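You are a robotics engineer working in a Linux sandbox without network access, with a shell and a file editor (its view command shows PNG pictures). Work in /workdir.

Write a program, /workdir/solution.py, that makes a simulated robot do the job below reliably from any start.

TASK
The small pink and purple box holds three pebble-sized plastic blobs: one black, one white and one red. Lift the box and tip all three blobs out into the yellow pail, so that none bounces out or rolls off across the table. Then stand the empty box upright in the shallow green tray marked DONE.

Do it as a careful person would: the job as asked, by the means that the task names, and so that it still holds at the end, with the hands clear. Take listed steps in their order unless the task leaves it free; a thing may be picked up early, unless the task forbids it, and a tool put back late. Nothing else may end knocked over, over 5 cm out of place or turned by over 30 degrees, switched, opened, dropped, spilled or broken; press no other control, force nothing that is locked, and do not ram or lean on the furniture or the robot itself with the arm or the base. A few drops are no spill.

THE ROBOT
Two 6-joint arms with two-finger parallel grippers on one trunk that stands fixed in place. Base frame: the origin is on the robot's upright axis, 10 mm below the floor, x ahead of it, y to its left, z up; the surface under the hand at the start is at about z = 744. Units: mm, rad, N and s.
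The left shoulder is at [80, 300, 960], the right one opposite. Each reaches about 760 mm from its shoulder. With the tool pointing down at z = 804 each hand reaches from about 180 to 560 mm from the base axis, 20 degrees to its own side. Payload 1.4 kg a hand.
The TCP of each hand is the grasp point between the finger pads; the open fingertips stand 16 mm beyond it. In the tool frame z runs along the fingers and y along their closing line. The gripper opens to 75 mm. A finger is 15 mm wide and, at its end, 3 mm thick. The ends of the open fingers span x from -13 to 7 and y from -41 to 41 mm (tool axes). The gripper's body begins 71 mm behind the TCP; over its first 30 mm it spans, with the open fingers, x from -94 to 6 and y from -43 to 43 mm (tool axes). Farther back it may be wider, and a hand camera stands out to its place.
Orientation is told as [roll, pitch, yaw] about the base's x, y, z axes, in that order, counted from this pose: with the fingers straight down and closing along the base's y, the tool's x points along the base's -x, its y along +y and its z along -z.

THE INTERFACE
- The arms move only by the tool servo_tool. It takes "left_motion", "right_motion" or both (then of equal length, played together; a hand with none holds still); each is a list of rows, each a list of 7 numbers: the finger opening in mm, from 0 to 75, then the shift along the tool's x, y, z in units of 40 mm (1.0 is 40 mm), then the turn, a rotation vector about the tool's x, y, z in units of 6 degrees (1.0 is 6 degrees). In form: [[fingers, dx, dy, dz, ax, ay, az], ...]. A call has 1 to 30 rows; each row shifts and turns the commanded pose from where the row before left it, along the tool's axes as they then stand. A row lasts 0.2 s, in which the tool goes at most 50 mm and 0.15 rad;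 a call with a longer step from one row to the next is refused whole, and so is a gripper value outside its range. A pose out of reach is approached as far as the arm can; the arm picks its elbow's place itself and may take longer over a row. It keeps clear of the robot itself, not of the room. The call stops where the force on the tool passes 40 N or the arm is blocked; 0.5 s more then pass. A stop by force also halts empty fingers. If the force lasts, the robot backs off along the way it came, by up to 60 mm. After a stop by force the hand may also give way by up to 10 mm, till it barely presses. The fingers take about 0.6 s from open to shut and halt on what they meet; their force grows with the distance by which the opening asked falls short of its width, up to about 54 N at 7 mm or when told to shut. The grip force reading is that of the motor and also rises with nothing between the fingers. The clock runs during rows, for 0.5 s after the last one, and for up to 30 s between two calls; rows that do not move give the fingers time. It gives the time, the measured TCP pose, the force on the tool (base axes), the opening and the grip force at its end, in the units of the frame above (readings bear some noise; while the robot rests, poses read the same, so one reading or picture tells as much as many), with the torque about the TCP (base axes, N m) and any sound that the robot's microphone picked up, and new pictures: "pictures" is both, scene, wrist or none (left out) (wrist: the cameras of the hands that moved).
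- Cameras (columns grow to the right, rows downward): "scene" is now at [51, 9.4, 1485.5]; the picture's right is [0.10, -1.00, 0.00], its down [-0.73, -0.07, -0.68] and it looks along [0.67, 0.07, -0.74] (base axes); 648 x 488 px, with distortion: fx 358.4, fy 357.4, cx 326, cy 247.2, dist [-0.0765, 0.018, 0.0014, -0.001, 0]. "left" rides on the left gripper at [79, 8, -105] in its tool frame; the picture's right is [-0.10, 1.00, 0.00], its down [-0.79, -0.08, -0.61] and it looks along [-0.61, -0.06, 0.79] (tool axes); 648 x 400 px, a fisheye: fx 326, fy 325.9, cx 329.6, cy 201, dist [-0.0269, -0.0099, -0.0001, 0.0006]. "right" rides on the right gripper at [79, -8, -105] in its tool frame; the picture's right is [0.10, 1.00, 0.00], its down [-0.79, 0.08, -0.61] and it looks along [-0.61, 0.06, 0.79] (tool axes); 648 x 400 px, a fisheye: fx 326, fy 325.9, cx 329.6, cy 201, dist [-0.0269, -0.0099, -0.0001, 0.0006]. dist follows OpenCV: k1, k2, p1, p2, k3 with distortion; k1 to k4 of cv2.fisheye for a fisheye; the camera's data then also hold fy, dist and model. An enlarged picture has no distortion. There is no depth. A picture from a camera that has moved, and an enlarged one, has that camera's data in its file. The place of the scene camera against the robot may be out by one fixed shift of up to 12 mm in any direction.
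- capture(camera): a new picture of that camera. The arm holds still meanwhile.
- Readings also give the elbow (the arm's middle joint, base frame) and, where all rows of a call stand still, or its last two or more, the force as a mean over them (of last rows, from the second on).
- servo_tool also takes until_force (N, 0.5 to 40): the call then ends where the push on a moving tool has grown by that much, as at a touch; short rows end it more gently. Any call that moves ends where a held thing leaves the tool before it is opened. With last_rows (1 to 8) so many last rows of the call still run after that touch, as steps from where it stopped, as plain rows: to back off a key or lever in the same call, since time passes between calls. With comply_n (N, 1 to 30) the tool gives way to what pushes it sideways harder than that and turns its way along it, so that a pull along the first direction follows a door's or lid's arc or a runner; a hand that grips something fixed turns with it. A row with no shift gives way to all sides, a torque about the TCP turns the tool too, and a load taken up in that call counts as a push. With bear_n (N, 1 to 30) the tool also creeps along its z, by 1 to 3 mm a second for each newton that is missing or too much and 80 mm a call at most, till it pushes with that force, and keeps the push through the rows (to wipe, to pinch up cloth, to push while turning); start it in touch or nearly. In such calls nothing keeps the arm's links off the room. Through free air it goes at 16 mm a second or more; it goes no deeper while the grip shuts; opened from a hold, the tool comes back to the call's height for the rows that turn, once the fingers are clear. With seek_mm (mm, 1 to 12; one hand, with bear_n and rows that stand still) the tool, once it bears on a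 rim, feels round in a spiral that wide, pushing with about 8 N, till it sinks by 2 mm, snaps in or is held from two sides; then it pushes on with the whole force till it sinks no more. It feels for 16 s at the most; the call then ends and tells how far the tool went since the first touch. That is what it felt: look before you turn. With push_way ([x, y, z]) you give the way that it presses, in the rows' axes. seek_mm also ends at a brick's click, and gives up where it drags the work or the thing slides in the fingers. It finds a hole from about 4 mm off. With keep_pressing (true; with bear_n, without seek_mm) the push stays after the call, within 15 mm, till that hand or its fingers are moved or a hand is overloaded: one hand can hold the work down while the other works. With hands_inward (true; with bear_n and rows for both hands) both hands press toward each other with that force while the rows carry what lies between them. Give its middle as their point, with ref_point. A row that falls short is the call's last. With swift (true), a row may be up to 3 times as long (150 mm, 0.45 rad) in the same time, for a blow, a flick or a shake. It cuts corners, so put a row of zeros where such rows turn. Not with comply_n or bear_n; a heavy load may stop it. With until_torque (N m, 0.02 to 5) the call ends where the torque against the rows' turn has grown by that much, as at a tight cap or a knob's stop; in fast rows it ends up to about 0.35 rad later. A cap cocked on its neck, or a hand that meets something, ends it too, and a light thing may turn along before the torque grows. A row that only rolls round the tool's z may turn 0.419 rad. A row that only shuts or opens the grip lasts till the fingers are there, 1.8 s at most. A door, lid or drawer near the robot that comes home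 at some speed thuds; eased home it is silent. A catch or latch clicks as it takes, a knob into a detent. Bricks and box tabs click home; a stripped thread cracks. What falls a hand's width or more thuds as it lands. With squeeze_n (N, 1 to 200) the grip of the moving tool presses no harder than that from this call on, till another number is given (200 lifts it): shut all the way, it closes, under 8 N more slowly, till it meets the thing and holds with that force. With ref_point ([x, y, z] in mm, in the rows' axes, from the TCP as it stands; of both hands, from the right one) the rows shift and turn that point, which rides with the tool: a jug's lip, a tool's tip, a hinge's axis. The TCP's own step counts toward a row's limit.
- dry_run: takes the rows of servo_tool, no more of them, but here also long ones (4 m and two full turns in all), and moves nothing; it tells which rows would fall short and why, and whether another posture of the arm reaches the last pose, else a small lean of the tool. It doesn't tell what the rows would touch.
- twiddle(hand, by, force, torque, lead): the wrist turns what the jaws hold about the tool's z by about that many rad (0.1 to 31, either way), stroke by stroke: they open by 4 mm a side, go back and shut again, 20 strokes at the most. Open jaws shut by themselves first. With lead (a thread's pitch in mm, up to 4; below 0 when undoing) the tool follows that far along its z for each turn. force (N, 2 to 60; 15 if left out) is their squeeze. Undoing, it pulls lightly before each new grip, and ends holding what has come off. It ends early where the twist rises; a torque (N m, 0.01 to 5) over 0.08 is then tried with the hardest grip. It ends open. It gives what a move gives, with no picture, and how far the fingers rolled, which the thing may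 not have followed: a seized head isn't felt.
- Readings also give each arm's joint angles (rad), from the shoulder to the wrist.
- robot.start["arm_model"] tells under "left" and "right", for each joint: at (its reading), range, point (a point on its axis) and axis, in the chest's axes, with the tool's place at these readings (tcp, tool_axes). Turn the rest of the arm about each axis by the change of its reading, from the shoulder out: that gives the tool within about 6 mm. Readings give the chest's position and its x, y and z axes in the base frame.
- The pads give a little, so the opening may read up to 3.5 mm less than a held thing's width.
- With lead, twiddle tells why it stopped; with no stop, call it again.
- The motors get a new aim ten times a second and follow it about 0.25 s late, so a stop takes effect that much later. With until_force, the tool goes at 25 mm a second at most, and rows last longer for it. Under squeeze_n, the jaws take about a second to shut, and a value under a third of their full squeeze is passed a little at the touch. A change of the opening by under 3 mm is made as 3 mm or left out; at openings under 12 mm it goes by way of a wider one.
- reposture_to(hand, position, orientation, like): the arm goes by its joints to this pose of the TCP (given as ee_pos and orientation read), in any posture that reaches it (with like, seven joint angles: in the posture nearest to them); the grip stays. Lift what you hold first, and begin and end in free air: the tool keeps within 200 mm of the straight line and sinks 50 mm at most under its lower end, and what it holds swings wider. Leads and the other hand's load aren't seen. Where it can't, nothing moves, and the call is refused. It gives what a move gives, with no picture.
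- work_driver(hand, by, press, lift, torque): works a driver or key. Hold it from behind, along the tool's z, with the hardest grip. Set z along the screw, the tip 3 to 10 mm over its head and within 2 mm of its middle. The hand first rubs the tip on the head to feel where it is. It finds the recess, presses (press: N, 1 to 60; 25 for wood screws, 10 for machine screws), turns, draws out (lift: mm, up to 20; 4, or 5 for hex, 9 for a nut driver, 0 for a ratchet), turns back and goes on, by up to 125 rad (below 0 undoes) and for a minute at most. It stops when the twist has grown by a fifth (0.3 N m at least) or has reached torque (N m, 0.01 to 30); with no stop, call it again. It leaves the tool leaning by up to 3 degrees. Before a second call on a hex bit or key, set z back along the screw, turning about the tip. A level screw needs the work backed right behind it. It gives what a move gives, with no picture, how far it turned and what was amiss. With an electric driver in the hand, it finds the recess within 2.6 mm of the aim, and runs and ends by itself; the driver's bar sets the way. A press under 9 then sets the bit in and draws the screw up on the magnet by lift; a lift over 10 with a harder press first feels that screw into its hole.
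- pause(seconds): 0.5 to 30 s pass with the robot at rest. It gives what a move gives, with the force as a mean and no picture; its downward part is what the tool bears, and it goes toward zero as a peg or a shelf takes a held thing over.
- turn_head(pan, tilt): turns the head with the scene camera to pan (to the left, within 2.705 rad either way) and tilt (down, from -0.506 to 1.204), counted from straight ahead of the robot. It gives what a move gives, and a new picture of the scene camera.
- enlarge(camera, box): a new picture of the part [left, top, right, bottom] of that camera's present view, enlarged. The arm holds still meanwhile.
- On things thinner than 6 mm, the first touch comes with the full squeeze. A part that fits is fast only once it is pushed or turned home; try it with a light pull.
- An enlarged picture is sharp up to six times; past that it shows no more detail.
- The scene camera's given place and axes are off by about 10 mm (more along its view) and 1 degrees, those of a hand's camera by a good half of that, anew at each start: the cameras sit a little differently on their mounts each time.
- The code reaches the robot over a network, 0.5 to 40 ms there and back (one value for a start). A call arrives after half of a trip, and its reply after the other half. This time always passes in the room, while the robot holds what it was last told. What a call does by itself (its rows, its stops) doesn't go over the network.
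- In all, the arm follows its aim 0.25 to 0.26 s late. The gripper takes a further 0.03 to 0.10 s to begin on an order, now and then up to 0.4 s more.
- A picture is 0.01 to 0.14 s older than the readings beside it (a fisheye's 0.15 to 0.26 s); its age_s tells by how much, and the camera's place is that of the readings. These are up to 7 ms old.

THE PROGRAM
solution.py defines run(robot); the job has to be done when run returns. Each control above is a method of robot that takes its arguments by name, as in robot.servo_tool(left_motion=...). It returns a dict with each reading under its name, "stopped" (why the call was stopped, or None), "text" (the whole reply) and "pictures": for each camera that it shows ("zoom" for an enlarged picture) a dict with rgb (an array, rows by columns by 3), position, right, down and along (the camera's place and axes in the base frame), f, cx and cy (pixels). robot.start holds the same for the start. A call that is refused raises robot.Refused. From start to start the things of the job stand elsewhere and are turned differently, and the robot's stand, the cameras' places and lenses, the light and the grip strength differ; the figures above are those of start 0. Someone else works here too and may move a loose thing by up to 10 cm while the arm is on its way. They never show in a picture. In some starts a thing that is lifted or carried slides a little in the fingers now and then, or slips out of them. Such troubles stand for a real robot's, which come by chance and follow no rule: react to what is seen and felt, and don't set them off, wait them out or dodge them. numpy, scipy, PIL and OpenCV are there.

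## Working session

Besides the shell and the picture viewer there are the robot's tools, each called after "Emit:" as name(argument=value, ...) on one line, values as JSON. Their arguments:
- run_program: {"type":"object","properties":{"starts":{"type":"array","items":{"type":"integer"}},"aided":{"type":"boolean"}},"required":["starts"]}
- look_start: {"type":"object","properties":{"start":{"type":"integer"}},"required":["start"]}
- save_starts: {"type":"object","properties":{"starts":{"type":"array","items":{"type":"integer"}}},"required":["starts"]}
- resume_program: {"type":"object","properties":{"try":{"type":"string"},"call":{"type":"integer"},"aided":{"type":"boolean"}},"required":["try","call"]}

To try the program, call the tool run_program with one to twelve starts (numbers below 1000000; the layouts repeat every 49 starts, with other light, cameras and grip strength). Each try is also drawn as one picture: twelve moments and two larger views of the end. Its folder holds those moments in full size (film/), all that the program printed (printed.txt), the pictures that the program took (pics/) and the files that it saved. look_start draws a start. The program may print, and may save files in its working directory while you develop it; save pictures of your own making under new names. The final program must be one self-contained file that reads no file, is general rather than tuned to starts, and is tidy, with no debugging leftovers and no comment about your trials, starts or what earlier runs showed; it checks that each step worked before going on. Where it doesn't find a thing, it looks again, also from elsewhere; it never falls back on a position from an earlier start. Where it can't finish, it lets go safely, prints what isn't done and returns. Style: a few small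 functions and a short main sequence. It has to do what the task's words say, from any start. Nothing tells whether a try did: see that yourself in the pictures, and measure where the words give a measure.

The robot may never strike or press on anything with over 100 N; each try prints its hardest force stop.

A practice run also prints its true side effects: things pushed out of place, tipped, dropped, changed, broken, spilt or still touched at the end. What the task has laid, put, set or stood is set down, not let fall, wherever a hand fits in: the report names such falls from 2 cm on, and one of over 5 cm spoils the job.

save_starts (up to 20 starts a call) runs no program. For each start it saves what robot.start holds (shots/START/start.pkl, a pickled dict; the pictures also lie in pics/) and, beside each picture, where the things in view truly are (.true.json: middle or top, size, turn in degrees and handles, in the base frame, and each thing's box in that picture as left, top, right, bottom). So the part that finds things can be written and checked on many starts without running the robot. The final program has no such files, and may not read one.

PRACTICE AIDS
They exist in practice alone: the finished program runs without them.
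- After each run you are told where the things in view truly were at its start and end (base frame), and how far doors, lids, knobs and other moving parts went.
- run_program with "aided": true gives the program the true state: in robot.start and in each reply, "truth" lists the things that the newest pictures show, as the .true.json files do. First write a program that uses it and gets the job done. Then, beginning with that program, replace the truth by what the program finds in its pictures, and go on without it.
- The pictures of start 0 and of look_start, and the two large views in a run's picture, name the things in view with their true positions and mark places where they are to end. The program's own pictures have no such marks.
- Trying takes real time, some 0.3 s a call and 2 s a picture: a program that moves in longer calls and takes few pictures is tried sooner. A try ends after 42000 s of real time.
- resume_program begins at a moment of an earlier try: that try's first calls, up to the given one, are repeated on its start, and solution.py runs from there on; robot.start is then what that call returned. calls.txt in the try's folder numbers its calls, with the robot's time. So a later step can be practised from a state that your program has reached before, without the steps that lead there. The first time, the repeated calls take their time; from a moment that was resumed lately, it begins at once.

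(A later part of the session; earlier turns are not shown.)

Emit:
run_program(starts=[7,8,12,13,14,15,16,17], aided=true)

```text
start 7: the program ran to its end; ended at 187 s after 105 calls; force stops 0; side effects: none; picture: runs/012_start7/film.png
truly, at the start (base frame, mm): small printed box middle [421.0, 367.0, 750.0], turned 7.0 degrees; small pail middle [721.0, 305.0, 781.0], turned -44.0 degrees; purge blob middle [421.0, 367.0, 742.0], turned -83.0 degrees; purge blob middle [444.0, 369.0, 742.0], turned -83.0 degrees; purge blob middle [400.0, 364.0, 742.0], turned -83.0 degrees; print tray middle [400.0, -32.0, 746.0], turned -52.0 degrees; open printer start button middle [448.0, 482.0, 803.0], slid to -0.0 (shut 0.0, open 3.0); open printer stop button middle [448.0, 482.0, 776.0], slid to -0.0 (shut 0.0, open 3.0); open printer console cover middle [423.0, 507.0, 817.0], turned to -0.0 degrees (shut 0.0, open 150.0); doll shoe middle [563.0, 468.0, 767.0], turned -83.0 degrees; flexi lizard middle [633.0, -229.0, 739.0], turned -83.0 degrees; printed tray middle [592.0, 474.0, 762.0], turned -77.0 degrees; green flexi lizard first link middle [630.0, -200.0, 736.0], turned to 0.0 degrees (shut 0.0, open 28.0); green flexi lizard second link middle [627.0, -179.0, 736.0], turned to -0.0 degrees (shut 0.0, open 28.0); green flexi lizard third link middle [625.0, -158.0, 735.0], turned to -0.0 degrees (shut 0.0, open 28.0); doll shoe middle [621.0, 481.0, 767.0], turned -83.0 degrees
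truly, at the end (base frame, mm): small printed box middle [403.0, -36.0, 754.0], turned -52.0 degrees; small pail middle [721.0, 306.0, 781.0], turned -44.0 degrees; print tray middle [400.0, -32.0, 746.0], turned -52.0 degrees; open printer console cover middle [423.0, 507.0, 817.0], turned to -0.0 degrees (shut 0.0, open 150.0); doll shoe middle [563.0, 468.0, 767.0], turned -83.0 degrees; open printer print head middle [571.0, 597.0, 961.0], slid to 148.0 (shut 0.0, open 150.0); printed tray middle [592.0, 474.0, 762.0], turned -77.0 degrees; build plate middle [465.0, 728.0, 830.0], turned -79.0 degrees; doll shoe middle [621.0, 481.0, 767.0], turned -83.0 degrees; open printer bed middle [472.0, 729.0, 815.0], slid to -0.0 (shut 0.0, open 160.0)
truly, parts that move: open printer start button slides from 0 (shut) to 3 (open) mm: -0 at the start, -0 to -0 on the way, -0 at the end; open printer stop button slides from 0 (shut) to 3 (open) mm: -0 at the start, -0 to -0 on the way, -0 at the end; open printer console cover turns from 0 (shut) to 150 (open) degrees: -0 at the start, -0 to -0 on the way, -0 at the end; green flexi lizard first link turns from 0 (shut) to 28 (open) degrees: 0 at the start, 0 to 0 on the way, 0 at the end; green flexi lizard second link turns from 0 (shut) to 28 (open) degrees: -0 at the start, -0 to -0 on the way, -0 at the end; green flexi lizard third link turns from 0 (shut) to 28 (open) degrees: -0 at the start, -0 to -0 on the way, -0 at the end; green flexi lizard fourth link turns from 0 (shut) to 28 (open) degrees: 0 at the start, 0 to 0 on the way, 0 at the end; green flexi lizard fifth link turns from 0 (shut) to 28 (open) degrees: -0 at the start, -0 to -0 on the way, -0 at the end

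start 8: the program ran to its end; ended at 256 s after 144 calls; force stops 0; side effects: none; picture: runs/012_start8/film.png
truly, at the start (base frame, mm): small printed box middle [505.0, 217.0, 746.0], turned -4.0 degrees; small pail middle [723.0, 108.0, 777.0], turned -136.0 degrees; purge blob middle [505.0, 217.0, 738.0], turned -94.0 degrees; purge blob middle [528.0, 215.0, 738.0], turned -94.0 degrees; purge blob middle [484.0, 218.0, 738.0], turned -94.0 degrees; print tray middle [524.0, -193.0, 742.0], turned 123.0 degrees; open printer console cover middle [534.0, 354.0, 814.0], turned to -0.0 degrees (shut 0.0, open 150.0); open printer start button middle [553.0, 325.0, 799.0], slid to -0.0 (shut 0.0, open 3.0); open printer file dial middle [546.0, 370.0, 785.0], turned to 0.0 degrees (shut 0.0, open 120.0); open printer stop button middle [553.0, 325.0, 772.0], slid to -0.0 (shut 0.0, open 3.0); green flexi lizard fourth link middle [608.0, -316.0, 731.0], turned to 0.0 degrees (shut 0.0, open 28.0); green flexi lizard third link middle [607.0, -337.0, 732.0], turned to -0.0 degrees (shut 0.0, open 28.0); green flexi lizard fifth link middle [610.0, -295.0, 731.0], turned to -0.0 degrees (shut 0.0, open 28.0); green flexi lizard second link middle [605.0, -358.0, 732.0], turned to -0.0 degrees (shut 0.0, open 28.0); green flexi lizard first link middle [604.0, -379.0, 733.0], turned to 0.0 degrees (shut 0.0, open 28.0); flexi lizard middle [602.0, -408.0, 736.0], turned -94.0 degrees
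truly, at the end (base frame, mm): small printed box middle [529.0, -194.0, 750.0], turned 123.0 degrees; small pail middle [723.0, 108.0, 777.0], turned -136.0 degrees; print tray middle [525.0, -193.0, 742.0], turned 123.0 degrees; open printer console cover middle [534.0, 354.0, 814.0], turned to -0.0 degrees (shut 0.0, open 150.0); open printer file dial middle [546.0, 370.0, 785.0], turned to 0.0 degrees (shut 0.0, open 120.0); open printer start button middle [553.0, 325.0, 799.0], slid to -0.0 (shut 0.0, open 3.0); open printer stop button middle [553.0, 325.0, 772.0], slid to -0.0 (shut 0.0, open 3.0); flexi lizard middle [602.0, -408.0, 736.0], turned -94.0 degrees; green flexi lizard first link middle [604.0, -379.0, 733.0], turned to 0.0 degrees (shut 0.0, open 28.0); green flexi lizard second link middle [605.0, -358.0, 732.0], turned to -0.0 degrees (shut 0.0, open 28.0); green flexi lizard third link middle [607.0, -337.0, 732.0], turned to -0.0 degrees (shut 0.0, open 28.0); green flexi lizard fourth link middle [608.0, -316.0, 731.0], turned to 0.0 degrees (shut 0.0, open 28.0); green flexi lizard fifth link middle [610.0, -295.0, 731.0], turned to -0.0 degrees (shut 0.0, open 28.0); build plate middle [616.0, 563.0, 826.0], turned -90.0 degrees; open printer bed middle [623.0, 563.0, 811.0], slid to -0.0 (shut 0.0, open 160.0); print tray middle [611.0, -562.0, 742.0], turned -94.0 degrees
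truly, parts that move: open printer console cover turns from 0 (shut) to 150 (open) degrees: -0 at the start, -0 to -0 on the way, -0 at the end; open printer start button slides from 0 (shut) to 3 (open) mm: -0 at the start, -0 to -0 on the way, -0 at the end; open printer file dial turns from 0 (shut) to 120 (open) degrees: 0 at the start, 0 to 0 on the way, 0 at the end; open printer stop button slides from 0 (shut) to 3 (open) mm: -0 at the start, -0 to -0 on the way, -0 at the end; green flexi lizard fourth link turns from 0 (shut) to 28 (open) degrees: 0 at the start, 0 to 0 on the way, 0 at the end; green flexi lizard third link turns from 0 (shut) to 28 (open) degrees: -0 at the start, -0 to -0 on the way, -0 at the end; green flexi lizard fifth link turns from 0 (shut) to 28 (open) degrees: -0 at the start, -0 to -0 on the way, -0 at the end; green flexi lizard second link turns from 0 (shut) to 28 (open) degrees: -0 at the start, -0 to -0 on the way, -0 at the end
Setback: the box slipped out of the fingers
Setback: the box slipped out of the fingers

start 12: the program ran to its end; ended at 192 s after 105 calls; force stops 0; side effects: none; picture: runs/012_start12/film.png
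truly, at the start (base frame, mm): small printed box middle [480.0, 311.0, 763.0], turned 2.0 degrees; small pail middle [562.0, 211.0, 794.0], turned -95.0 degrees; purge blob middle [480.0, 311.0, 755.0], turned -88.0 degrees; purge blob middle [503.0, 311.0, 755.0], turned -88.0 degrees; purge blob middle [459.0, 310.0, 755.0], turned -88.0 degrees; print tray middle [481.0, -248.0, 759.0], turned -156.0 degrees; open printer console cover middle [494.0, 450.0, 830.0], turned to -0.0 degrees (shut 0.0, open 150.0); flexi lizard middle [639.0, -301.0, 752.0], turned -88.0 degrees; green flexi lizard first link middle [638.0, -272.0, 749.0], turned to 0.0 degrees (shut 0.0, open 28.0); green flexi lizard second link middle [637.0, -251.0, 749.0], turned to -0.0 degrees (shut 0.0, open 28.0); green flexi lizard third link middle [636.0, -230.0, 748.0], turned to -0.0 degrees (shut 0.0, open 28.0); green flexi lizard fourth link middle [636.0, -209.0, 748.0], turned to 0.0 degrees (shut 0.0, open 28.0); build plate middle [555.0, 666.0, 843.0], turned -84.0 degrees; green flexi lizard fifth link middle [635.0, -188.0, 747.0], turned to -0.0 degrees (shut 0.0, open 28.0); open printer bed middle [562.0, 667.0, 828.0], slid to -0.0 (shut 0.0, open 160.0); print tray middle [663.0, -453.0, 759.0], turned -88.0 degrees
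truly, at the end (base frame, mm): small printed box middle [476.0, -250.0, 767.0], turned 21.0 degrees; small pail middle [562.0, 211.0, 794.0], turned -95.0 degrees; print tray middle [481.0, -248.0, 759.0], turned -156.0 degrees; open printer console cover middle [494.0, 450.0, 830.0], turned to -0.0 degrees (shut 0.0, open 150.0); small pail wire handle middle [536.0, 213.0, 800.0], turned to -0.0 degrees (shut 0.0, open 138.0); build plate middle [555.0, 666.0, 843.0], turned -84.0 degrees; open printer print head middle [649.0, 527.0, 974.0], slid to 148.0 (shut 0.0, open 150.0); doll shoe middle [629.0, 399.0, 780.0], turned -88.0 degrees; open printer bed middle [562.0, 667.0, 828.0], slid to -0.0 (shut 0.0, open 160.0); flexi lizard middle [639.0, -301.0, 752.0], turned -88.0 degrees
truly, parts that move: open printer console cover turns from 0 (shut) to 150 (open) degrees: -0 at the start, -0 to -0 on the way, -0 at the end; green flexi lizard first link turns from 0 (shut) to 28 (open) degrees: 0 at the start, 0 to 0 on the way, 0 at the end; green flexi lizard second link turns from 0 (shut) to 28 (open) degrees: -0 at the start, -0 to -0 on the way, -0 at the end; green flexi lizard third link turns from 0 (shut) to 28 (open) degrees: -0 at the start, -0 to -0 on the way, -0 at the end; green flexi lizard fourth link turns from 0 (shut) to 28 (open) degrees: 0 at the start, 0 to 0 on the way, 0 at the end; green flexi lizard fifth link turns from 0 (shut) to 28 (open) degrees: -0 at the start, -0 to -0 on the way, -0 at the end; open printer bed slides from 0 (shut) to 160 (open) mm: -0 at the start, -0 to -0 on the way, -0 at the end; small pail wire handle turns from 0 (shut) to 138 (open) degrees: -0 at the start, -0 to -0 on the way, -0 at the end
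Setback: the box is not where it was

start 13: the program ran to its end; ended at 189 s after 101 calls; force stops 0; side effects: none; picture: runs/012_start13/film.png
truly, at the start (base frame, mm): small printed box middle [482.0, 328.0, 760.0], turned 1.0 degrees; small pail middle [622.0, 111.0, 791.0], turned 26.0 degrees; purge blob middle [482.0, 327.0, 752.0], turned -89.0 degrees; purge blob middle [505.0, 328.0, 752.0], turned -89.0 degrees; purge blob middle [461.0, 327.0, 752.0], turned -89.0 degrees; print tray middle [558.0, -100.0, 756.0], turned 82.0 degrees; open printer start button middle [520.0, 439.0, 813.0], slid to -0.0 (shut 0.0, open 3.0); open printer console cover middle [498.0, 467.0, 828.0], turned to -0.0 degrees (shut 0.0, open 150.0); open printer stop button middle [520.0, 439.0, 786.0], slid to -0.0 (shut 0.0, open 3.0); flexi lizard middle [632.0, -287.0, 750.0], turned -89.0 degrees; green flexi lizard first link middle [632.0, -258.0, 747.0], turned to 0.0 degrees (shut 0.0, open 28.0); green flexi lizard second link middle [631.0, -237.0, 746.0], turned to -0.0 degrees (shut 0.0, open 28.0); green flexi lizard third link middle [631.0, -216.0, 746.0], turned to -0.0 degrees (shut 0.0, open 28.0); doll shoe middle [633.0, 413.0, 777.0], turned -89.0 degrees; green flexi lizard fourth link middle [631.0, -195.0, 745.0], turned to 0.0 degrees (shut 0.0, open 28.0); green flexi lizard fifth link middle [630.0, -174.0, 745.0], turned to -0.0 degrees (shut 0.0, open 28.0)
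truly, at the end (base frame, mm): small printed box middle [553.0, -123.0, 764.0], turned 72.0 degrees; small pail middle [623.0, 111.0, 791.0], turned 26.0 degrees; print tray middle [558.0, -100.0, 756.0], turned 82.0 degrees; open printer console cover middle [498.0, 467.0, 828.0], turned to -0.0 degrees (shut 0.0, open 150.0); doll shoe middle [633.0, 413.0, 777.0], turned -89.0 degrees; open printer print head middle [654.0, 541.0, 972.0], slid to 148.0 (shut 0.0, open 150.0); build plate middle [562.0, 682.0, 840.0], turned -85.0 degrees; open printer bed middle [569.0, 683.0, 826.0], slid to -0.0 (shut 0.0, open 160.0); flexi lizard middle [632.0, -287.0, 750.0], turned -89.0 degrees; printed tray middle [662.0, 417.0, 772.0], turned -83.0 degrees
truly, parts that move: open printer start button slides from 0 (shut) to 3 (open) mm: -0 at the start, -0 to -0 on the way, -0 at the end; open printer console cover turns from 0 (shut) to 150 (open) degrees: -0 at the start, -0 to -0 on the way, -0 at the end; open printer stop button slides from 0 (shut) to 3 (open) mm: -0 at the start, -0 to -0 on the way, -0 at the end; green flexi lizard first link turns from 0 (shut) to 28 (open) degrees: 0 at the start, 0 to 0 on the way, 0 at the end; green flexi lizard second link turns from 0 (shut) to 28 (open) degrees: -0 at the start, -0 to -0 on the way, -0 at the end; green flexi lizard third link turns from 0 (shut) to 28 (open) degrees: -0 at the start, -0 to -0 on the way, -0 at the end; green flexi lizard fourth link turns from 0 (shut) to 28 (open) degrees: 0 at the start, 0 to 0 on the way, 0 at the end; green flexi lizard fifth link turns from 0 (shut) to 28 (open) degrees: -0 at the start, -0 to -0 on the way, -0 at the end

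start 14: the program ran to its end; ended at 213 s after 117 calls; force stops 0; side effects: none; picture: runs/012_start14/film.png
truly, at the start (base frame, mm): small printed box middle [476.0, 217.0, 759.0], turned -4.0 degrees; small pail middle [521.0, 86.0, 791.0], turned 46.0 degrees; purge blob middle [476.0, 217.0, 751.0], turned -94.0 degrees; purge blob middle [499.0, 215.0, 751.0], turned -94.0 degrees; purge blob middle [455.0, 218.0, 751.0], turned -94.0 degrees; print tray middle [446.0, -300.0, 755.0], turned -9.0 degrees; open printer console cover middle [504.0, 354.0, 827.0], turned to -0.0 degrees (shut 0.0, open 150.0); open printer start button middle [524.0, 325.0, 812.0], slid to -0.0 (shut 0.0, open 3.0); open printer file dial middle [516.0, 370.0, 798.0], turned to 0.0 degrees (shut 0.0, open 120.0); open printer stop button middle [524.0, 325.0, 785.0], slid to -0.0 (shut 0.0, open 3.0); green flexi lizard fourth link middle [579.0, -316.0, 744.0], turned to 0.0 degrees (shut 0.0, open 28.0); green flexi lizard third link middle [578.0, -337.0, 745.0], turned to -0.0 degrees (shut 0.0, open 28.0); green flexi lizard fifth link middle [581.0, -295.0, 744.0], turned to -0.0 degrees (shut 0.0, open 28.0); green flexi lizard second link middle [576.0, -358.0, 745.0], turned to -0.0 degrees (shut 0.0, open 28.0); green flexi lizard first link middle [575.0, -379.0, 746.0], turned to 0.0 degrees (shut 0.0, open 28.0); flexi lizard middle [573.0, -408.0, 749.0], turned -94.0 degrees
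truly, at the end (base frame, mm): small printed box middle [448.0, -300.0, 763.0], turned -9.0 degrees; small pail middle [521.0, 86.0, 791.0], turned 46.0 degrees; purge blob middle [519.0, 71.0, 751.0], turned -65.0 degrees; purge blob middle [508.0, 98.0, 754.0], turned -52.0 degrees; print tray middle [446.0, -300.0, 755.0], turned -9.0 degrees; open printer console cover middle [504.0, 354.0, 827.0], turned to -0.0 degrees (shut 0.0, open 150.0); flexi lizard middle [573.0, -408.0, 749.0], turned -94.0 degrees; green flexi lizard first link middle [575.0, -379.0, 746.0], turned to 0.0 degrees (shut 0.0, open 28.0); green flexi lizard second link middle [576.0, -358.0, 745.0], turned to -0.0 degrees (shut 0.0, open 28.0); green flexi lizard third link middle [578.0, -337.0, 745.0], turned to -0.0 degrees (shut 0.0, open 28.0); green flexi lizard fourth link middle [579.0, -316.0, 744.0], turned to 0.0 degrees (shut 0.0, open 28.0); green flexi lizard fifth link middle [581.0, -295.0, 744.0], turned to -0.0 degrees (shut 0.0, open 28.0); build plate middle [587.0, 563.0, 839.0], turned -90.0 degrees; open printer bed middle [594.0, 563.0, 825.0], slid to -0.0 (shut 0.0, open 160.0); print tray middle [582.0, -562.0, 755.0], turned -94.0 degrees; open printer print head middle [666.0, 415.0, 971.0], slid to 148.0 (shut 0.0, open 150.0)
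truly, parts that move: open printer console cover turns from 0 (shut) to 150 (open) degrees: -0 at the start, -0 to -0 on the way, -0 at the end; open printer start button slides from 0 (shut) to 3 (open) mm: -0 at the start, -0 to -0 on the way, -0 at the end; open printer file dial turns from 0 (shut) to 120 (open) degrees: 0 at the start, 0 to 0 on the way, 0 at the end; open printer stop button slides from 0 (shut) to 3 (open) mm: -0 at the start, -0 to -0 on the way, -0 at the end; green flexi lizard fourth link turns from 0 (shut) to 28 (open) degrees: 0 at the start, 0 to 0 on the way, 0 at the end; green flexi lizard third link turns from 0 (shut) to 28 (open) degrees: -0 at the start, -0 to -0 on the way, -0 at the end; green flexi lizard fifth link turns from 0 (shut) to 28 (open) degrees: -0 at the start, -0 to -0 on the way, -0 at the end; green flexi lizard second link turns from 0 (shut) to 28 (open) degrees: -0 at the start, -0 to -0 on the way, -0 at the end

start 15: the program ran to its end; ended at 205 s after 115 calls; force stops 0; side effects: none; picture: runs/012_start15/film.png
truly, at the start (base frame, mm): small printed box middle [471.0, 294.0, 753.0], turned 2.0 degrees; small pail middle [545.0, 140.0, 785.0], turned -33.0 degrees; purge blob middle [471.0, 294.0, 745.0], turned -88.0 degrees; purge blob middle [494.0, 295.0, 745.0], turned -88.0 degrees; purge blob middle [450.0, 293.0, 745.0], turned -88.0 degrees; print tray middle [495.0, -138.0, 749.0], turned -25.0 degrees; open printer start button middle [507.0, 406.0, 806.0], slid to -0.0 (shut 0.0, open 3.0); open printer console cover middle [485.0, 433.0, 821.0], turned to -0.0 degrees (shut 0.0, open 150.0); open printer stop button middle [507.0, 406.0, 779.0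], slid to -0.0 (shut 0.0, open 3.0); small pail wire handle middle [531.0, 118.0, 791.0], turned to -0.0 degrees (shut 0.0, open 138.0); doll shoe middle [621.0, 382.0, 770.0], turned -88.0 degrees; green flexi lizard first link middle [630.0, -289.0, 740.0], turned to 0.0 degrees (shut 0.0, open 28.0); flexi lizard middle [631.0, -318.0, 743.0], turned -88.0 degrees; green flexi lizard second link middle [630.0, -268.0, 740.0], turned to -0.0 degrees (shut 0.0, open 28.0); green flexi lizard third link middle [629.0, -247.0, 739.0], turned to -0.0 degrees (shut 0.0, open 28.0); green flexi lizard fourth link middle [628.0, -226.0, 739.0], turned to 0.0 degrees (shut 0.0, open 28.0)
truly, at the end (base frame, mm): small printed box middle [497.0, -139.0, 757.0], turned -25.0 degrees; small pail middle [547.0, 141.0, 785.0], turned -33.0 degrees; purge blob middle [529.0, 130.0, 745.0], turned 53.0 degrees; purge blob middle [548.0, 123.0, 748.0], turned -23.0 degrees; purge blob middle [567.0, 133.0, 748.0], turned -79.0 degrees; print tray middle [495.0, -138.0, 749.0], turned -25.0 degrees; open printer console cover middle [485.0, 433.0, 821.0], turned to -0.0 degrees (shut 0.0, open 150.0); build plate middle [545.0, 650.0, 833.0], turned -84.0 degrees; open printer print head middle [640.0, 511.0, 965.0], slid to 148.0 (shut 0.0, open 150.0); doll shoe middle [621.0, 382.0, 770.0], turned -88.0 degrees; open printer bed middle [552.0, 650.0, 819.0], slid to -0.0 (shut 0.0, open 160.0); small pail wire handle middle [533.0, 119.0, 791.0], turned to -0.0 degrees (shut 0.0, open 138.0); flexi lizard middle [631.0, -318.0, 743.0], turned -88.0 degrees; printed tray middle [650.0, 386.0, 765.0], turned -82.0 degrees; green flexi lizard first link middle [630.0, -289.0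, 740.0], turned to 0.0 degrees (shut 0.0, open 28.0)
truly, parts that move: open printer start button slides from 0 (shut) to 3 (open) mm: -0 at the start, -0 to -0 on the way, -0 at the end; open printer console cover turns from 0 (shut) to 150 (open) degrees: -0 at the start, -0 to -0 on the way, -0 at the end; open printer stop button slides from 0 (shut) to 3 (open) mm: -0 at the start, -0 to -0 on the way, -0 at the end; small pail wire handle turns from 0 (shut) to 138 (open) degrees: -0 at the start, -0 to -0 on the way, -0 at the end; green flexi lizard first link turns from 0 (shut) to 28 (open) degrees: 0 at the start, 0 to 0 on the way, 0 at the end; green flexi lizard second link turns from 0 (shut) to 28 (open) degrees: -0 at the start, -0 to -0 on the way, -0 at the end; green flexi lizard third link turns from 0 (shut) to 28 (open) degrees: -0 at the start, -0 to -0 on the way, -0 at the end; green flexi lizard fourth link turns from 0 (shut) to 28 (open) degrees: 0 at the start, 0 to 0 on the way, 0 at the end
Setback: the box slipped out of the fingers

start 16: the program ran to its end; ended at 256 s after 141 calls; force stops 0; side effects: none; picture: runs/012_start16/film.png
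truly, at the start (base frame, mm): small printed box middle [474.0, 242.0, 764.0], turned 0.0 degrees; small pail middle [548.0, 13.0, 795.0], turned 120.0 degrees; purge blob middle [474.0, 241.0, 756.0], turned -90.0 degrees; purge blob middle [497.0, 241.0, 756.0], turned -90.0 degrees; purge blob middle [453.0, 241.0, 756.0], turned -90.0 degrees; print tray middle [423.0, -241.0, 760.0], turned 148.0 degrees; open printer console cover middle [493.0, 380.0, 831.0], turned to -0.0 degrees (shut 0.0, open 150.0); green flexi lizard third link middle [614.0, -305.0, 749.0], turned to -0.0 degrees (shut 0.0, open 28.0); doll shoe middle [627.0, 324.0, 781.0], turned -90.0 degrees; green flexi lizard fourth link middle [614.0, -284.0, 749.0], turned to 0.0 degrees (shut 0.0, open 28.0); green flexi lizard second link middle [614.0, -326.0, 750.0], turned to -0.0 degrees (shut 0.0, open 28.0); green flexi lizard fifth link middle [614.0, -263.0, 748.0], turned to -0.0 degrees (shut 0.0, open 28.0); green flexi lizard first link middle [614.0, -347.0, 750.0], turned to 0.0 degrees (shut 0.0, open 28.0); flexi lizard middle [614.0, -376.0, 753.0], turned -90.0 degrees; printed tray middle [656.0, 327.0, 776.0], turned -84.0 degrees; open printer print head middle [650.0, 452.0, 975.0], slid to 148.0 (shut 0.0, open 150.0)
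truly, at the end (base frame, mm): small printed box middle [432.0, -242.0, 768.0], turned 148.0 degrees; small pail middle [548.0, 13.0, 795.0], turned 120.0 degrees; print tray middle [423.0, -241.0, 760.0], turned 148.0 degrees; open printer console cover middle [493.0, 380.0, 831.0], turned to -0.0 degrees (shut 0.0, open 150.0); build plate middle [560.0, 594.0, 844.0], turned -86.0 degrees; open printer bed middle [568.0, 595.0, 829.0], slid to -0.0 (shut 0.0, open 160.0); open printer print head middle [650.0, 452.0, 975.0], slid to 148.0 (shut 0.0, open 150.0); flexi lizard middle [614.0, -376.0, 753.0], turned -90.0 degrees; green flexi lizard first link middle [614.0, -347.0, 750.0], turned to 0.0 degrees (shut 0.0, open 28.0); green flexi lizard second link middle [614.0, -326.0, 750.0], turned to -0.0 degrees (shut 0.0, open 28.0); green flexi lizard third link middle [614.0, -305.0, 749.0], turned to -0.0 degrees (shut 0.0, open 28.0); doll shoe middle [627.0, 324.0, 781.0], turned -90.0 degrees; green flexi lizard fourth link middle [614.0, -284.0, 749.0], turned to 0.0 degrees (shut 0.0, open 28.0); green flexi lizard fifth link middle [614.0, -263.0, 748.0], turned to -0.0 degrees (shut 0.0, open 28.0); print tray middle [634.0, -529.0, 760.0], turned -90.0 degrees
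truly, parts that move: open printer console cover turns from 0 (shut) to 150 (open) degrees: -0 at the start, -0 to -0 on the way, -0 at the end; green flexi lizard third link turns from 0 (shut) to 28 (open) degrees: -0 at the start, -0 to -0 on the way, -0 at the end; green flexi lizard fourth link turns from 0 (shut) to 28 (open) degrees: 0 at the start, 0 to 0 on the way, 0 at the end; green flexi lizard second link turns from 0 (shut) to 28 (open) degrees: -0 at the start, -0 to -0 on the way, -0 at the end; green flexi lizard fifth link turns from 0 (shut) to 28 (open) degrees: -0 at the start, -0 to -0 on the way, -0 at the end; green flexi lizard first link turns from 0 (shut) to 28 (open) degrees: 0 at the start, 0 to 0 on the way, 0 at the end; open printer print head slides from 0 (shut) to 150 (open) mm: 148 at the start, 148 to 148 on the way, 148 at the end; open printer bed slides from 0 (shut) to 160 (open) mm: -0 at the start, -0 to -0 on the way, -0 at the end

start 17: the program ran to its end; ended at 189 s after 102 calls; force stops 0; side effects: none; picture: runs/012_start17/film.png
truly, at the start (base frame, mm): small printed box middle [433.0, 322.0, 753.0], turned 7.0 degrees; small pail middle [478.0, 158.0, 784.0], turned 22.0 degrees; purge blob middle [433.0, 321.0, 745.0], turned -83.0 degrees; purge blob middle [456.0, 324.0, 745.0], turned -83.0 degrees; purge blob middle [412.0, 319.0, 745.0], turned -83.0 degrees; print tray middle [520.0, -52.0, 749.0], turned 61.0 degrees; open printer console cover middle [435.0, 461.0, 820.0], turned to -0.0 degrees (shut 0.0, open 150.0); small pail wire handle middle [488.0, 134.0, 790.0], turned to -0.0 degrees (shut 0.0, open 138.0); doll shoe middle [574.0, 422.0, 770.0], turned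 -83.0 degrees; printed tray middle [603.0, 428.0, 765.0], turned -77.0 degrees; flexi lizard middle [644.0, -275.0, 742.0], turned -83.0 degrees; green flexi lizard first link middle [641.0, -246.0, 739.0], turned to 0.0 degrees (shut 0.0, open 28.0); green flexi lizard second link middle [638.0, -225.0, 739.0], turned to -0.0 degrees (shut 0.0, open 28.0); green flexi lizard third link middle [636.0, -204.0, 738.0], turned to -0.0 degrees (shut 0.0, open 28.0); doll shoe middle [633.0, 435.0, 770.0], turned -83.0 degrees; green flexi lizard fourth link middle [634.0, -183.0, 738.0], turned to 0.0 degrees (shut 0.0, open 28.0)
truly, at the end (base frame, mm): small printed box middle [527.0, -45.0, 757.0], turned 61.0 degrees; small pail middle [478.0, 158.0, 784.0], turned 22.0 degrees; purge blob middle [475.0, 161.0, 745.0], turned 6.0 degrees; print tray middle [520.0, -52.0, 749.0], turned 61.0 degrees; open printer console cover middle [435.0, 461.0, 820.0], turned to -0.0 degrees (shut 0.0, open 150.0); open printer print head middle [583.0, 551.0, 964.0], slid to 148.0 (shut 0.0, open 150.0); doll shoe middle [574.0, 422.0, 770.0], turned -83.0 degrees; build plate middle [477.0, 682.0, 833.0], turned -79.0 degrees; small pail wire handle middle [488.0, 134.0, 790.0], turned to -0.0 degrees (shut 0.0, open 138.0); open printer bed middle [484.0, 683.0, 818.0], slid to -0.0 (shut 0.0, open 160.0); printed tray middle [603.0, 428.0, 765.0], turned -77.0 degrees; doll shoe middle [633.0, 435.0, 770.0], turned -83.0 degrees; open printer middle [536.0, 665.0, 971.0], turned -79.0 degrees
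truly, parts that move: open printer console cover turns from 0 (shut) to 150 (open) degrees: -0 at the start, -0 to -0 on the way, -0 at the end; small pail wire handle turns from 0 (shut) to 138 (open) degrees: -0 at the start, -0 to -0 on the way, -0 at the end; green flexi lizard first link turns from 0 (shut) to 28 (open) degrees: 0 at the start, 0 to 0 on the way, 0 at the end; green flexi lizard second link turns from 0 (shut) to 28 (open) degrees: -0 at the start, -0 to -0 on the way, -0 at the end; green flexi lizard third link turns from 0 (shut) to 28 (open) degrees: -0 at the start, -0 to -0 on the way, -0 at the end; green flexi lizard fourth link turns from 0 (shut) to 28 (open) degrees: 0 at the start, 0 to 0 on the way, 0 at the end; green flexi lizard fifth link turns from 0 (shut) to 28 (open) degrees: -0 at the start, -0 to -0 on the way, -0 at the end; open printer print head slides from 0 (shut) to 150 (open) mm: 148 at the start, 148 to 148 on the way, 148 at the end
```

```bash
cd /workdir && wc -l dev/p1.py dev/p2.py dev/p3.py dev/pd.py && cat dev/mk.sh && cat dev/p1.py
```

```text
  318 dev/p1.py
  397 dev/p2.py
  162 dev/p3.py
   33 dev/pd.py
  910 total
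cd /workdir/dev
if [ "$1" = final ]; then cat p1.py p2.py p3.py | grep -v '#D$' > ../solution.py; else cat p1.py p2.py p3.py pd.py $1 > ../solution.py; fi
cat p1.py p2.py p3.py pd.py > sol.py
"""Tip the blobs from the pink box into the yellow pail, then stand the box in the green tray.

Things are found by fitting their outlines to pictures: roughly with the scene camera, exactly with
the camera of the hand that works on them. Pouring and placing each need their own grip, so the box
is stood on a free patch of the table and taken anew wherever the present grip will not do.
Poses are 4 x 4 matrices in mm; the origin of a thing is the middle of its rim.
"""
from collections import namedtuple
from contextlib import suppress
from itertools import product

import cv2
import numpy as np
from scipy.spatial.transform import Rotation

DEG = np.pi / 180
TABLE = 735.0  # rough height, for looking; each hand measures its own
UP = np.array([0.0, 0.0, 1.0])


# ---------------------------------------------------------------- geometry

def spin(vector):
    """Rotation matrices from rotation vectors."""
    vector = np.asarray(vector, float)
    return Rotation.from_rotvec(vector.reshape(-1, 3)).as_matrix().reshape(vector.shape + (3,))


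def about(axis, angle):
    """Rotation matrices about the x (0), y (1) or z (2) axis."""
    i, j = (axis + 1) % 3, (axis + 2) % 3
    turn = np.zeros(np.shape(angle) + (3, 3))
    turn[..., axis, axis] = 1
    turn[..., i, i] = turn[..., j, j] = np.cos(angle)
    turn[..., j, i] = np.sin(angle)
    turn[..., i, j] = -turn[..., j, i]
    return turn


def frame(place, turn=np.eye(3)):
    pose = np.zeros(np.broadcast_shapes(np.shape(place)[:-1], turn.shape[:-2]) + (4, 4))
    pose[..., :3, :3], pose[..., :3, 3], pose[..., 3, 3] = turn, place, 1
    return pose


def shifted(pose, by):
    return frame(pose[..., :3, 3] + by, pose[..., :3, :3])


def carried(pose, points):
    """Points given in a pose's own axes, in the axes that the pose is given in."""
    return np.asarray(points, float) @ np.swapaxes(pose[..., :3, :3], -1, -2) + pose[..., None, :3, 3]


def unit(vector):
    return vector / (np.linalg.norm(vector, axis=-1, keepdims=True) + 1e-12)


def grid(*axes):
    return np.stack(np.meshgrid(*axes, indexing="ij"), -1).reshape(-1, len(axes))


def apart(a, b):
    """Distance and angle between two poses."""
    return np.linalg.norm(a[:3, 3] - b[:3, 3]), Rotation.from_matrix(a[:3, :3].T @ b[:3, :3]).magnitude()


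# ---------------------------------------------------------------- what the things look like

def rounded_rectangle(length, width, radius, step):
    """Points round the shape, with their outward normals."""
    points, normals = [], []
    for side, signs in enumerate(((1, 1, 0), (-1, 1, 0), (-1, -1, 0), (1, -1, 0))):
        corner = np.multiply(signs, [length / 2 - radius, width / 2 - radius, 0])
        out, along = about(2, side * np.pi / 2).T[:2]
        for back in np.arange((width, length)[side % 2] - 2 * radius - step / 2, 0, -step):
            points.append(corner + radius * out - back * along)
            normals.append(out)
        for normal in about(2, np.pi / 8 * np.arange(0.5, 4)) @ out:
            points.append(corner + radius * normal)
            normals.append(normal)
    return np.array(points), np.array(normals)


CIRCLE = about(2, np.arange(0, 360, 6) * DEG)[:, :, 0]
BOX_RIM, BOX_NORMALS = rounded_rectangle(76, 50, 9, 3)
TRAY_RIM, TRAY_NORMALS = rounded_rectangle(200, 100, 9, 6)


def box_outline(eye):
    """Points and tangents where the pink rim stands out against what lies behind it."""
    outer = BOX_RIM - 0.6 * UP
    inner = outer - 2.8 * BOX_NORMALS
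    tangents = np.cross(UP, BOX_NORMALS)
    far = ((eye - outer) * BOX_NORMALS).sum(1) < 0
    near = ((eye - inner) * BOX_NORMALS).sum(1) > 0
    return np.r_[outer[far], inner[near]], np.r_[tangents[far], -tangents[near]]


def tray_outline(eye):
    far = ((eye - TRAY_RIM) * TRAY_NORMALS).sum(1) < 0
    return TRAY_RIM - np.where(far, 0.5, 29.0)[:, None] * UP, np.cross(UP, TRAY_NORMALS)


# Radius and height along the pail's side: its rim, two ribs and the tapering wall.
PAIL_RINGS = np.array([(48, -0.2), (48, -3), (45.3, -3.1), (44.6, -10.3), (47.6, -10.4), (47.6, -13.2), (44.3, -13.3),
                       (43.7, -19.1), (46.8, -19.2), (46.8, -22), (43.4, -22.1), (35.4, -99.7)])


def pail_outline(eye):
    """The pail's silhouette: those points of its surface whose line of sight just grazes it."""
    heights = np.unique(np.r_[PAIL_RINGS[:, 1], np.arange(-96, -24, 6)])
    radii = np.interp(heights, PAIL_RINGS[::-1, 1], PAIL_RINGS[::-1, 0])
    points = [radius * CIRCLE + height * UP for radius, height in PAIL_RINGS]
    tangents = [np.cross(UP, CIRCLE)] * len(PAIL_RINGS)
    for (r1, z1), (r0, z0) in zip(PAIL_RINGS, PAIL_RINGS[1:]):
        slope = (r1 - r0) / (z1 - z0)
        graze = (r0 + slope * (eye[2] - z0)) / np.hypot(*eye[:2])
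        rise = np.arange(1, z1 - z0, np.clip((z1 - z0) / 15, 1.5, 4))[:, None]
        for side in (1, -1) if abs(graze) < 1 else ():
            edge = about(2, np.arctan2(eye[1], eye[0]) + side * np.arccos(graze))[:, 0]
            points.append(r0 * edge + z0 * UP + rise * (slope * edge + UP))
            tangents.append(np.ones_like(rise) * unit(slope * edge + UP))
    points, tangents = np.vstack(points), np.vstack(tangents)

    def covered(spots):
        along = (heights - eye[2]) / (spots[:, 2:] - eye[2] + 1e-9)
        crossings = eye[:2] + along[..., None] * (spots - eye)[:, None, :2]
        nearest = eye + (spots - eye) * (-(spots - eye)[:, :2] @ eye[:2] / ((spots - eye)[:, :2] ** 2).sum(1))[:, None]
        inside = np.linalg.norm(nearest[:, :2], axis=1) < np.interp(nearest[:, 2], heights, radii, 0, 0)
        return inside | (np.linalg.norm(crossings, axis=-1) < radii).any(1)

    normals = 0.2 * unit(np.cross(points - eye, tangents))
    ahead, behind = covered(points + normals), covered(points - normals)
    return points[ahead != behind], np.where(ahead[:, None], -tangents, tangents)[ahead != behind]


FINGER_EDGE = np.array([(6, 58.8, -42), (6, 44.7, -7), (6, 40.2, 16.5), (6, 37.5, 16.5), (-5, 37.5, 15.5),
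                        (-36, 37.5, -27)])


def finger_outline(eye):
    """The edges of the open fingers as their hand's camera sees them, in tool axes."""
    points, tangents = [], []
    for side in (1, -1):
        edge = FINGER_EDGE * [1, side, 1]
        for a, b in zip(edge, edge[1:]):
            share = np.linspace(0.15, 0.85, max(3, int(np.linalg.norm(b - a) / 3)))[:, None]
            points.append(a + share * (b - a))
            tangents.append(np.ones_like(share) * side * unit(b - a))
    return np.vstack(points), np.vstack(tangents)


Thing = namedtuple("Thing", "name tint least_tint outline height radius yaw_step")
BOX = Thing("box", lambda r, g, b: np.minimum(r - g, 2 * (b - g)), 0.17, box_outline, 38, 42, 12)
HELD_BOX = BOX._replace(tint=lambda r, g, b: r - 1.1 * g)  # its rim catches the pail's yellow light
PAIL = Thing("pail", lambda r, g, b: np.minimum(r, g) - b - np.abs(r - 1.1 * g), 0.35, pail_outline, 100, 48, 180)
TRAY = Thing("tray", lambda r, g, b: g - np.maximum(r, b), 0.3, tray_outline, 30, 108, 6)
FINGERS = Thing("fingers", lambda r, g, b: 60 * np.log(900 / (r + g + b + 30)), None, finger_outline, 0, 60, 180)


def corners(thing, pose):
    """Points round the thing's rim and foot."""
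    rim = {BOX: BOX_RIM, TRAY: TRAY_RIM, PAIL: PAIL.radius * CIRCLE}[thing]
    return carried(pose, np.r_[rim, rim - thing.height * UP])


# ---------------------------------------------------------------- seeing

def sample(image, pixels):
    flat = np.asarray(pixels, np.float32).reshape(-1, pixels.shape[-2], 2)
    values = cv2.remap(image, flat[..., 0], flat[..., 1], cv2.INTER_LINEAR, borderMode=cv2.BORDER_REPLICATE)
    return values.reshape(pixels.shape[:-1] + image.shape[2:])


class View:
    """A picture with its camera. Its colours are balanced so that the table is grey."""

    def __init__(self, picture, white=None, correction=np.eye(4)):
        axes = np.array([picture["right"], picture["down"], picture["along"]], float).T
        pose = correction @ frame(picture["position"], Rotation.from_matrix(axes).as_matrix())
        self.eye, self.axes = pose[:3, 3], pose[:3, :3]
        self.focal = np.array([picture["f"], picture.get("fy", picture["f"])])
        self.centre = np.array([picture["cx"], picture["cy"]])
        self.fisheye = picture.get("model") == "fisheye"
        self.dist = np.array(picture.get("dist", np.zeros(5)), float)
        rgb = np.asarray(picture["rgb"], np.float32)
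        self.size = np.array(rgb.shape[1::-1])
        self.hidden = np.zeros(rgb.shape[:2], np.uint8)
        self.white = self.table_colour(rgb) if white is None else white
        self.rgb = rgb / self.white

    def project(self, points):
        seen = (points - self.eye) @ self.axes
        if self.fisheye:
            angle = np.arctan2(np.linalg.norm(seen[..., :2], axis=-1, keepdims=True), seen[..., 2:])
            flat = unit(seen[..., :2]) * angle * np.polyval([*self.dist[3::-1], 1], np.minimum(angle ** 2, 2))
        else:
            k1, k2, p1, p2, k3 = self.dist
            flat = seen[..., :2] / np.maximum(seen[..., 2:], 1)
            r2 = np.minimum((flat ** 2).sum(-1, keepdims=True), 2)
            flat = flat * (np.polyval([k3, k2, k1, 1], r2) + 2 * flat @ [[p2], [p1]]) + r2 * [p2, p1]
        return flat * self.focal + self.centre

    def shows(self, pixels):
        return ((pixels > 2) & (pixels < self.size - 3)).all(-1) & (sample(self.hidden, pixels) == 0)

    def cover(self, points, margin):
        """The pixels that a convex body with these corners takes up, and a margin round them."""
        covered = np.zeros(self.size[::-1], np.uint8)
        hull = cv2.convexHull(np.int32(np.rint(self.project(points))))
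        return cv2.polylines(cv2.fillConvexPoly(covered, hull, 1), [hull], True, 1, 2 * margin)

    def table_colour(self, rgb):
        pixels = self.project(grid(np.arange(370, 700, 8), np.arange(-400, 300, 8), [TABLE]))
        colours = sample(rgb, pixels[self.shows(pixels)]) + 1
        colours = colours[colours.max(1) <= max(245, np.percentile(colours.max(1), 30))]
        colours = colours[colours.sum(1) >= np.percentile(colours.sum(1), 40)]
        return np.median(colours / colours.mean(1, keepdims=True), 0)

    def tint(self, thing):
        """How strongly each pixel shows the thing's colour."""
        return np.maximum(thing.tint(*cv2.split(cv2.GaussianBlur(self.rgb, (0, 0), 0.8))), 0)

    def mask(self, thing):
        """From 0 to 1: whether each pixel has the thing's colour, however bright it is."""
        if thing.least_tint is None:
            return self.tint(thing) / 30
        return np.clip(self.tint(thing) / (self.rgb.mean(2) + 20) / thing.least_tint - 0.5, 0, 1)

    def outline(self, thing, pose):
        return thing.outline(pose[:3, :3].T @ (self.eye - pose[:3, 3]))

    def scale(self, pose):
        """Pixels per mm at that place."""
        return self.focal[0] / np.linalg.norm(self.eye - pose[:3, 3])

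    def search(self, thing, guess, spans, step=4, turns=(0,), axis=2):
        """The pose near the guess with most of the outline on the colour's edge.

        Tries slides of up to `spans` mm along the thing's axes and `turns` (degrees) about one of them.
        """
        mask = cv2.GaussianBlur(self.mask(thing), (0, 0), 0.4 * step * self.scale(guess))
        slides = grid(*(step * np.arange(-(span // step), span // step + 1) for span in spans)) @ guess[:3, :3].T
        nearness = 1 - 0.1 * np.linalg.norm(slides, axis=1) / max(spans)
        best = (-1, guess)
        for turn in turns:
            pose = guess @ frame([0, 0, 0], about(axis, turn * DEG))
            points, tangents = self.outline(thing, pose)
            points, tangents = carried(pose, points[::2]), tangents[::2] @ pose[:3, :3].T
            out = 0.7 * step * unit(np.cross(points - self.eye, tangents))
            inside, outside = (self.project(slides[:, None] + points + way * out) for way in (-1, 1))
            contrast = np.clip(sample(mask, inside) - sample(mask, outside), 0, 0.6) * self.shows(outside)
            scores = contrast.mean(1) * nearness
            if scores.max() > best[0]:
                best = (scores.max(), shifted(pose, slides[scores.argmax()]))
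        return best[1]

    def edges(self, tint, pixels, tangents, reach, width):
        """Across each piece of outline, the place where the colour ends most sharply, and if it does."""
        normals = tangents[:, ::-1] * [-1, 1]
        across = np.arange(-reach, reach, 0.25)
        lines = pixels[:, None] + across[:, None] * normals[:, None]
        profile = np.mean([sample(tint, lines + side * width * tangents[:, None]) for side in (-1, 0, 1)], 0)
        fall = -cv2.GaussianBlur(np.gradient(profile, 0.25, axis=1), (17, 1), 3)
        at, sharpness = fall.argmax(1), fall.max(1)
        found = (sharpness > max(0.5, 0.2 * np.percentile(sharpness, 85))) & (at > 0) & (at < len(across) - 1)
        return pixels + across[at, None] * normals, normals, found & self.shows(pixels)

    def refine(self, thing, guess, doubt, reaches=(6, 4, 2, 2)):
        """Fit the outline to the edges. `doubt` is the guess's spread along and about its axes.

        Gives the pose and the share of the outline in the picture that lies on an edge.
        """
        tint, prior, change = self.tint(thing), np.array(doubt, float) ** -2, np.zeros(6)

        def posed(by):
            return guess @ frame(by[:3], spin(by[3:]))

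        def misses(by):
            return ((self.project(carried(posed(by), points)) - edges) * normals).sum(1)

        for reach in reaches:
            pose = posed(change)
            points, tangents = self.outline(thing, pose)
            pixels, scale = self.project(carried(pose, points)), self.scale(pose)
            if self.shows(pixels).sum() < 12:
                return guess, 0.0
            tangents = unit(self.project(carried(pose, points + 0.1 * tangents)) - pixels)
            window = max(reach * scale, 3)
            edges, normals, found = self.edges(tint, pixels, tangents, window, scale)
            for tolerance in np.maximum(window / 1.5 ** np.arange(1, 7), max(1, 0.4 * scale)):
                miss = misses(change)
                slopes = np.array([(misses(change + d) - miss) / d.sum() for d in np.diag([0.1] * 3 + [1e-3] * 3)])
                weights = found / (1 + (miss / tolerance) ** 2) ** 2 / (0.75 * reach) ** 2
                change -= np.linalg.solve(slopes * weights @ slopes.T + np.diag(prior),
                                          slopes @ (weights * miss) + prior * change)
        good = found & (np.abs(misses(change)) < max(1, 0.7 * scale))
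        return posed(change), good.sum() / max(self.shows(pixels).sum(), 25)

    def find(self, thing, table, doubt):
        """The best fit of the thing standing anywhere on the table, and its share of fitting outline."""
        xs, ys = np.arange(240, 860, 4), np.arange(-520, 540, 4)
        places = grid(xs, ys, [table + 0.6 * thing.height])
        pixels = self.project(places).reshape(len(xs), len(ys), 2)
        coloured = np.uint8((sample(self.mask(thing), pixels) > 0.5) & self.shows(pixels))
        coloured = cv2.morphologyEx(coloured, cv2.MORPH_CLOSE, np.ones((3, 3)))
        labels = cv2.connectedComponents(coloured)[1].ravel()
        areas = np.bincount(labels)[1:] * 4 ** 2
        fits = [(None, 0.0)]
        for label in np.argsort(-areas)[:3]:
            if areas[label] > 0.2 * thing.radius ** 2:
                patch = places[labels == label + 1]
                guess = frame((patch.min(0) + patch.max(0)) / 2 + 0.4 * thing.height * UP)
                span = 20 + 0.3 * thing.radius
                guess = self.search(thing, guess, (span, span, 0), 5, range(-90, 90, thing.yaw_step))
                fits.append(self.refine(thing, guess, doubt))
        return max(fits, key=lambda fit: fit[1])
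```

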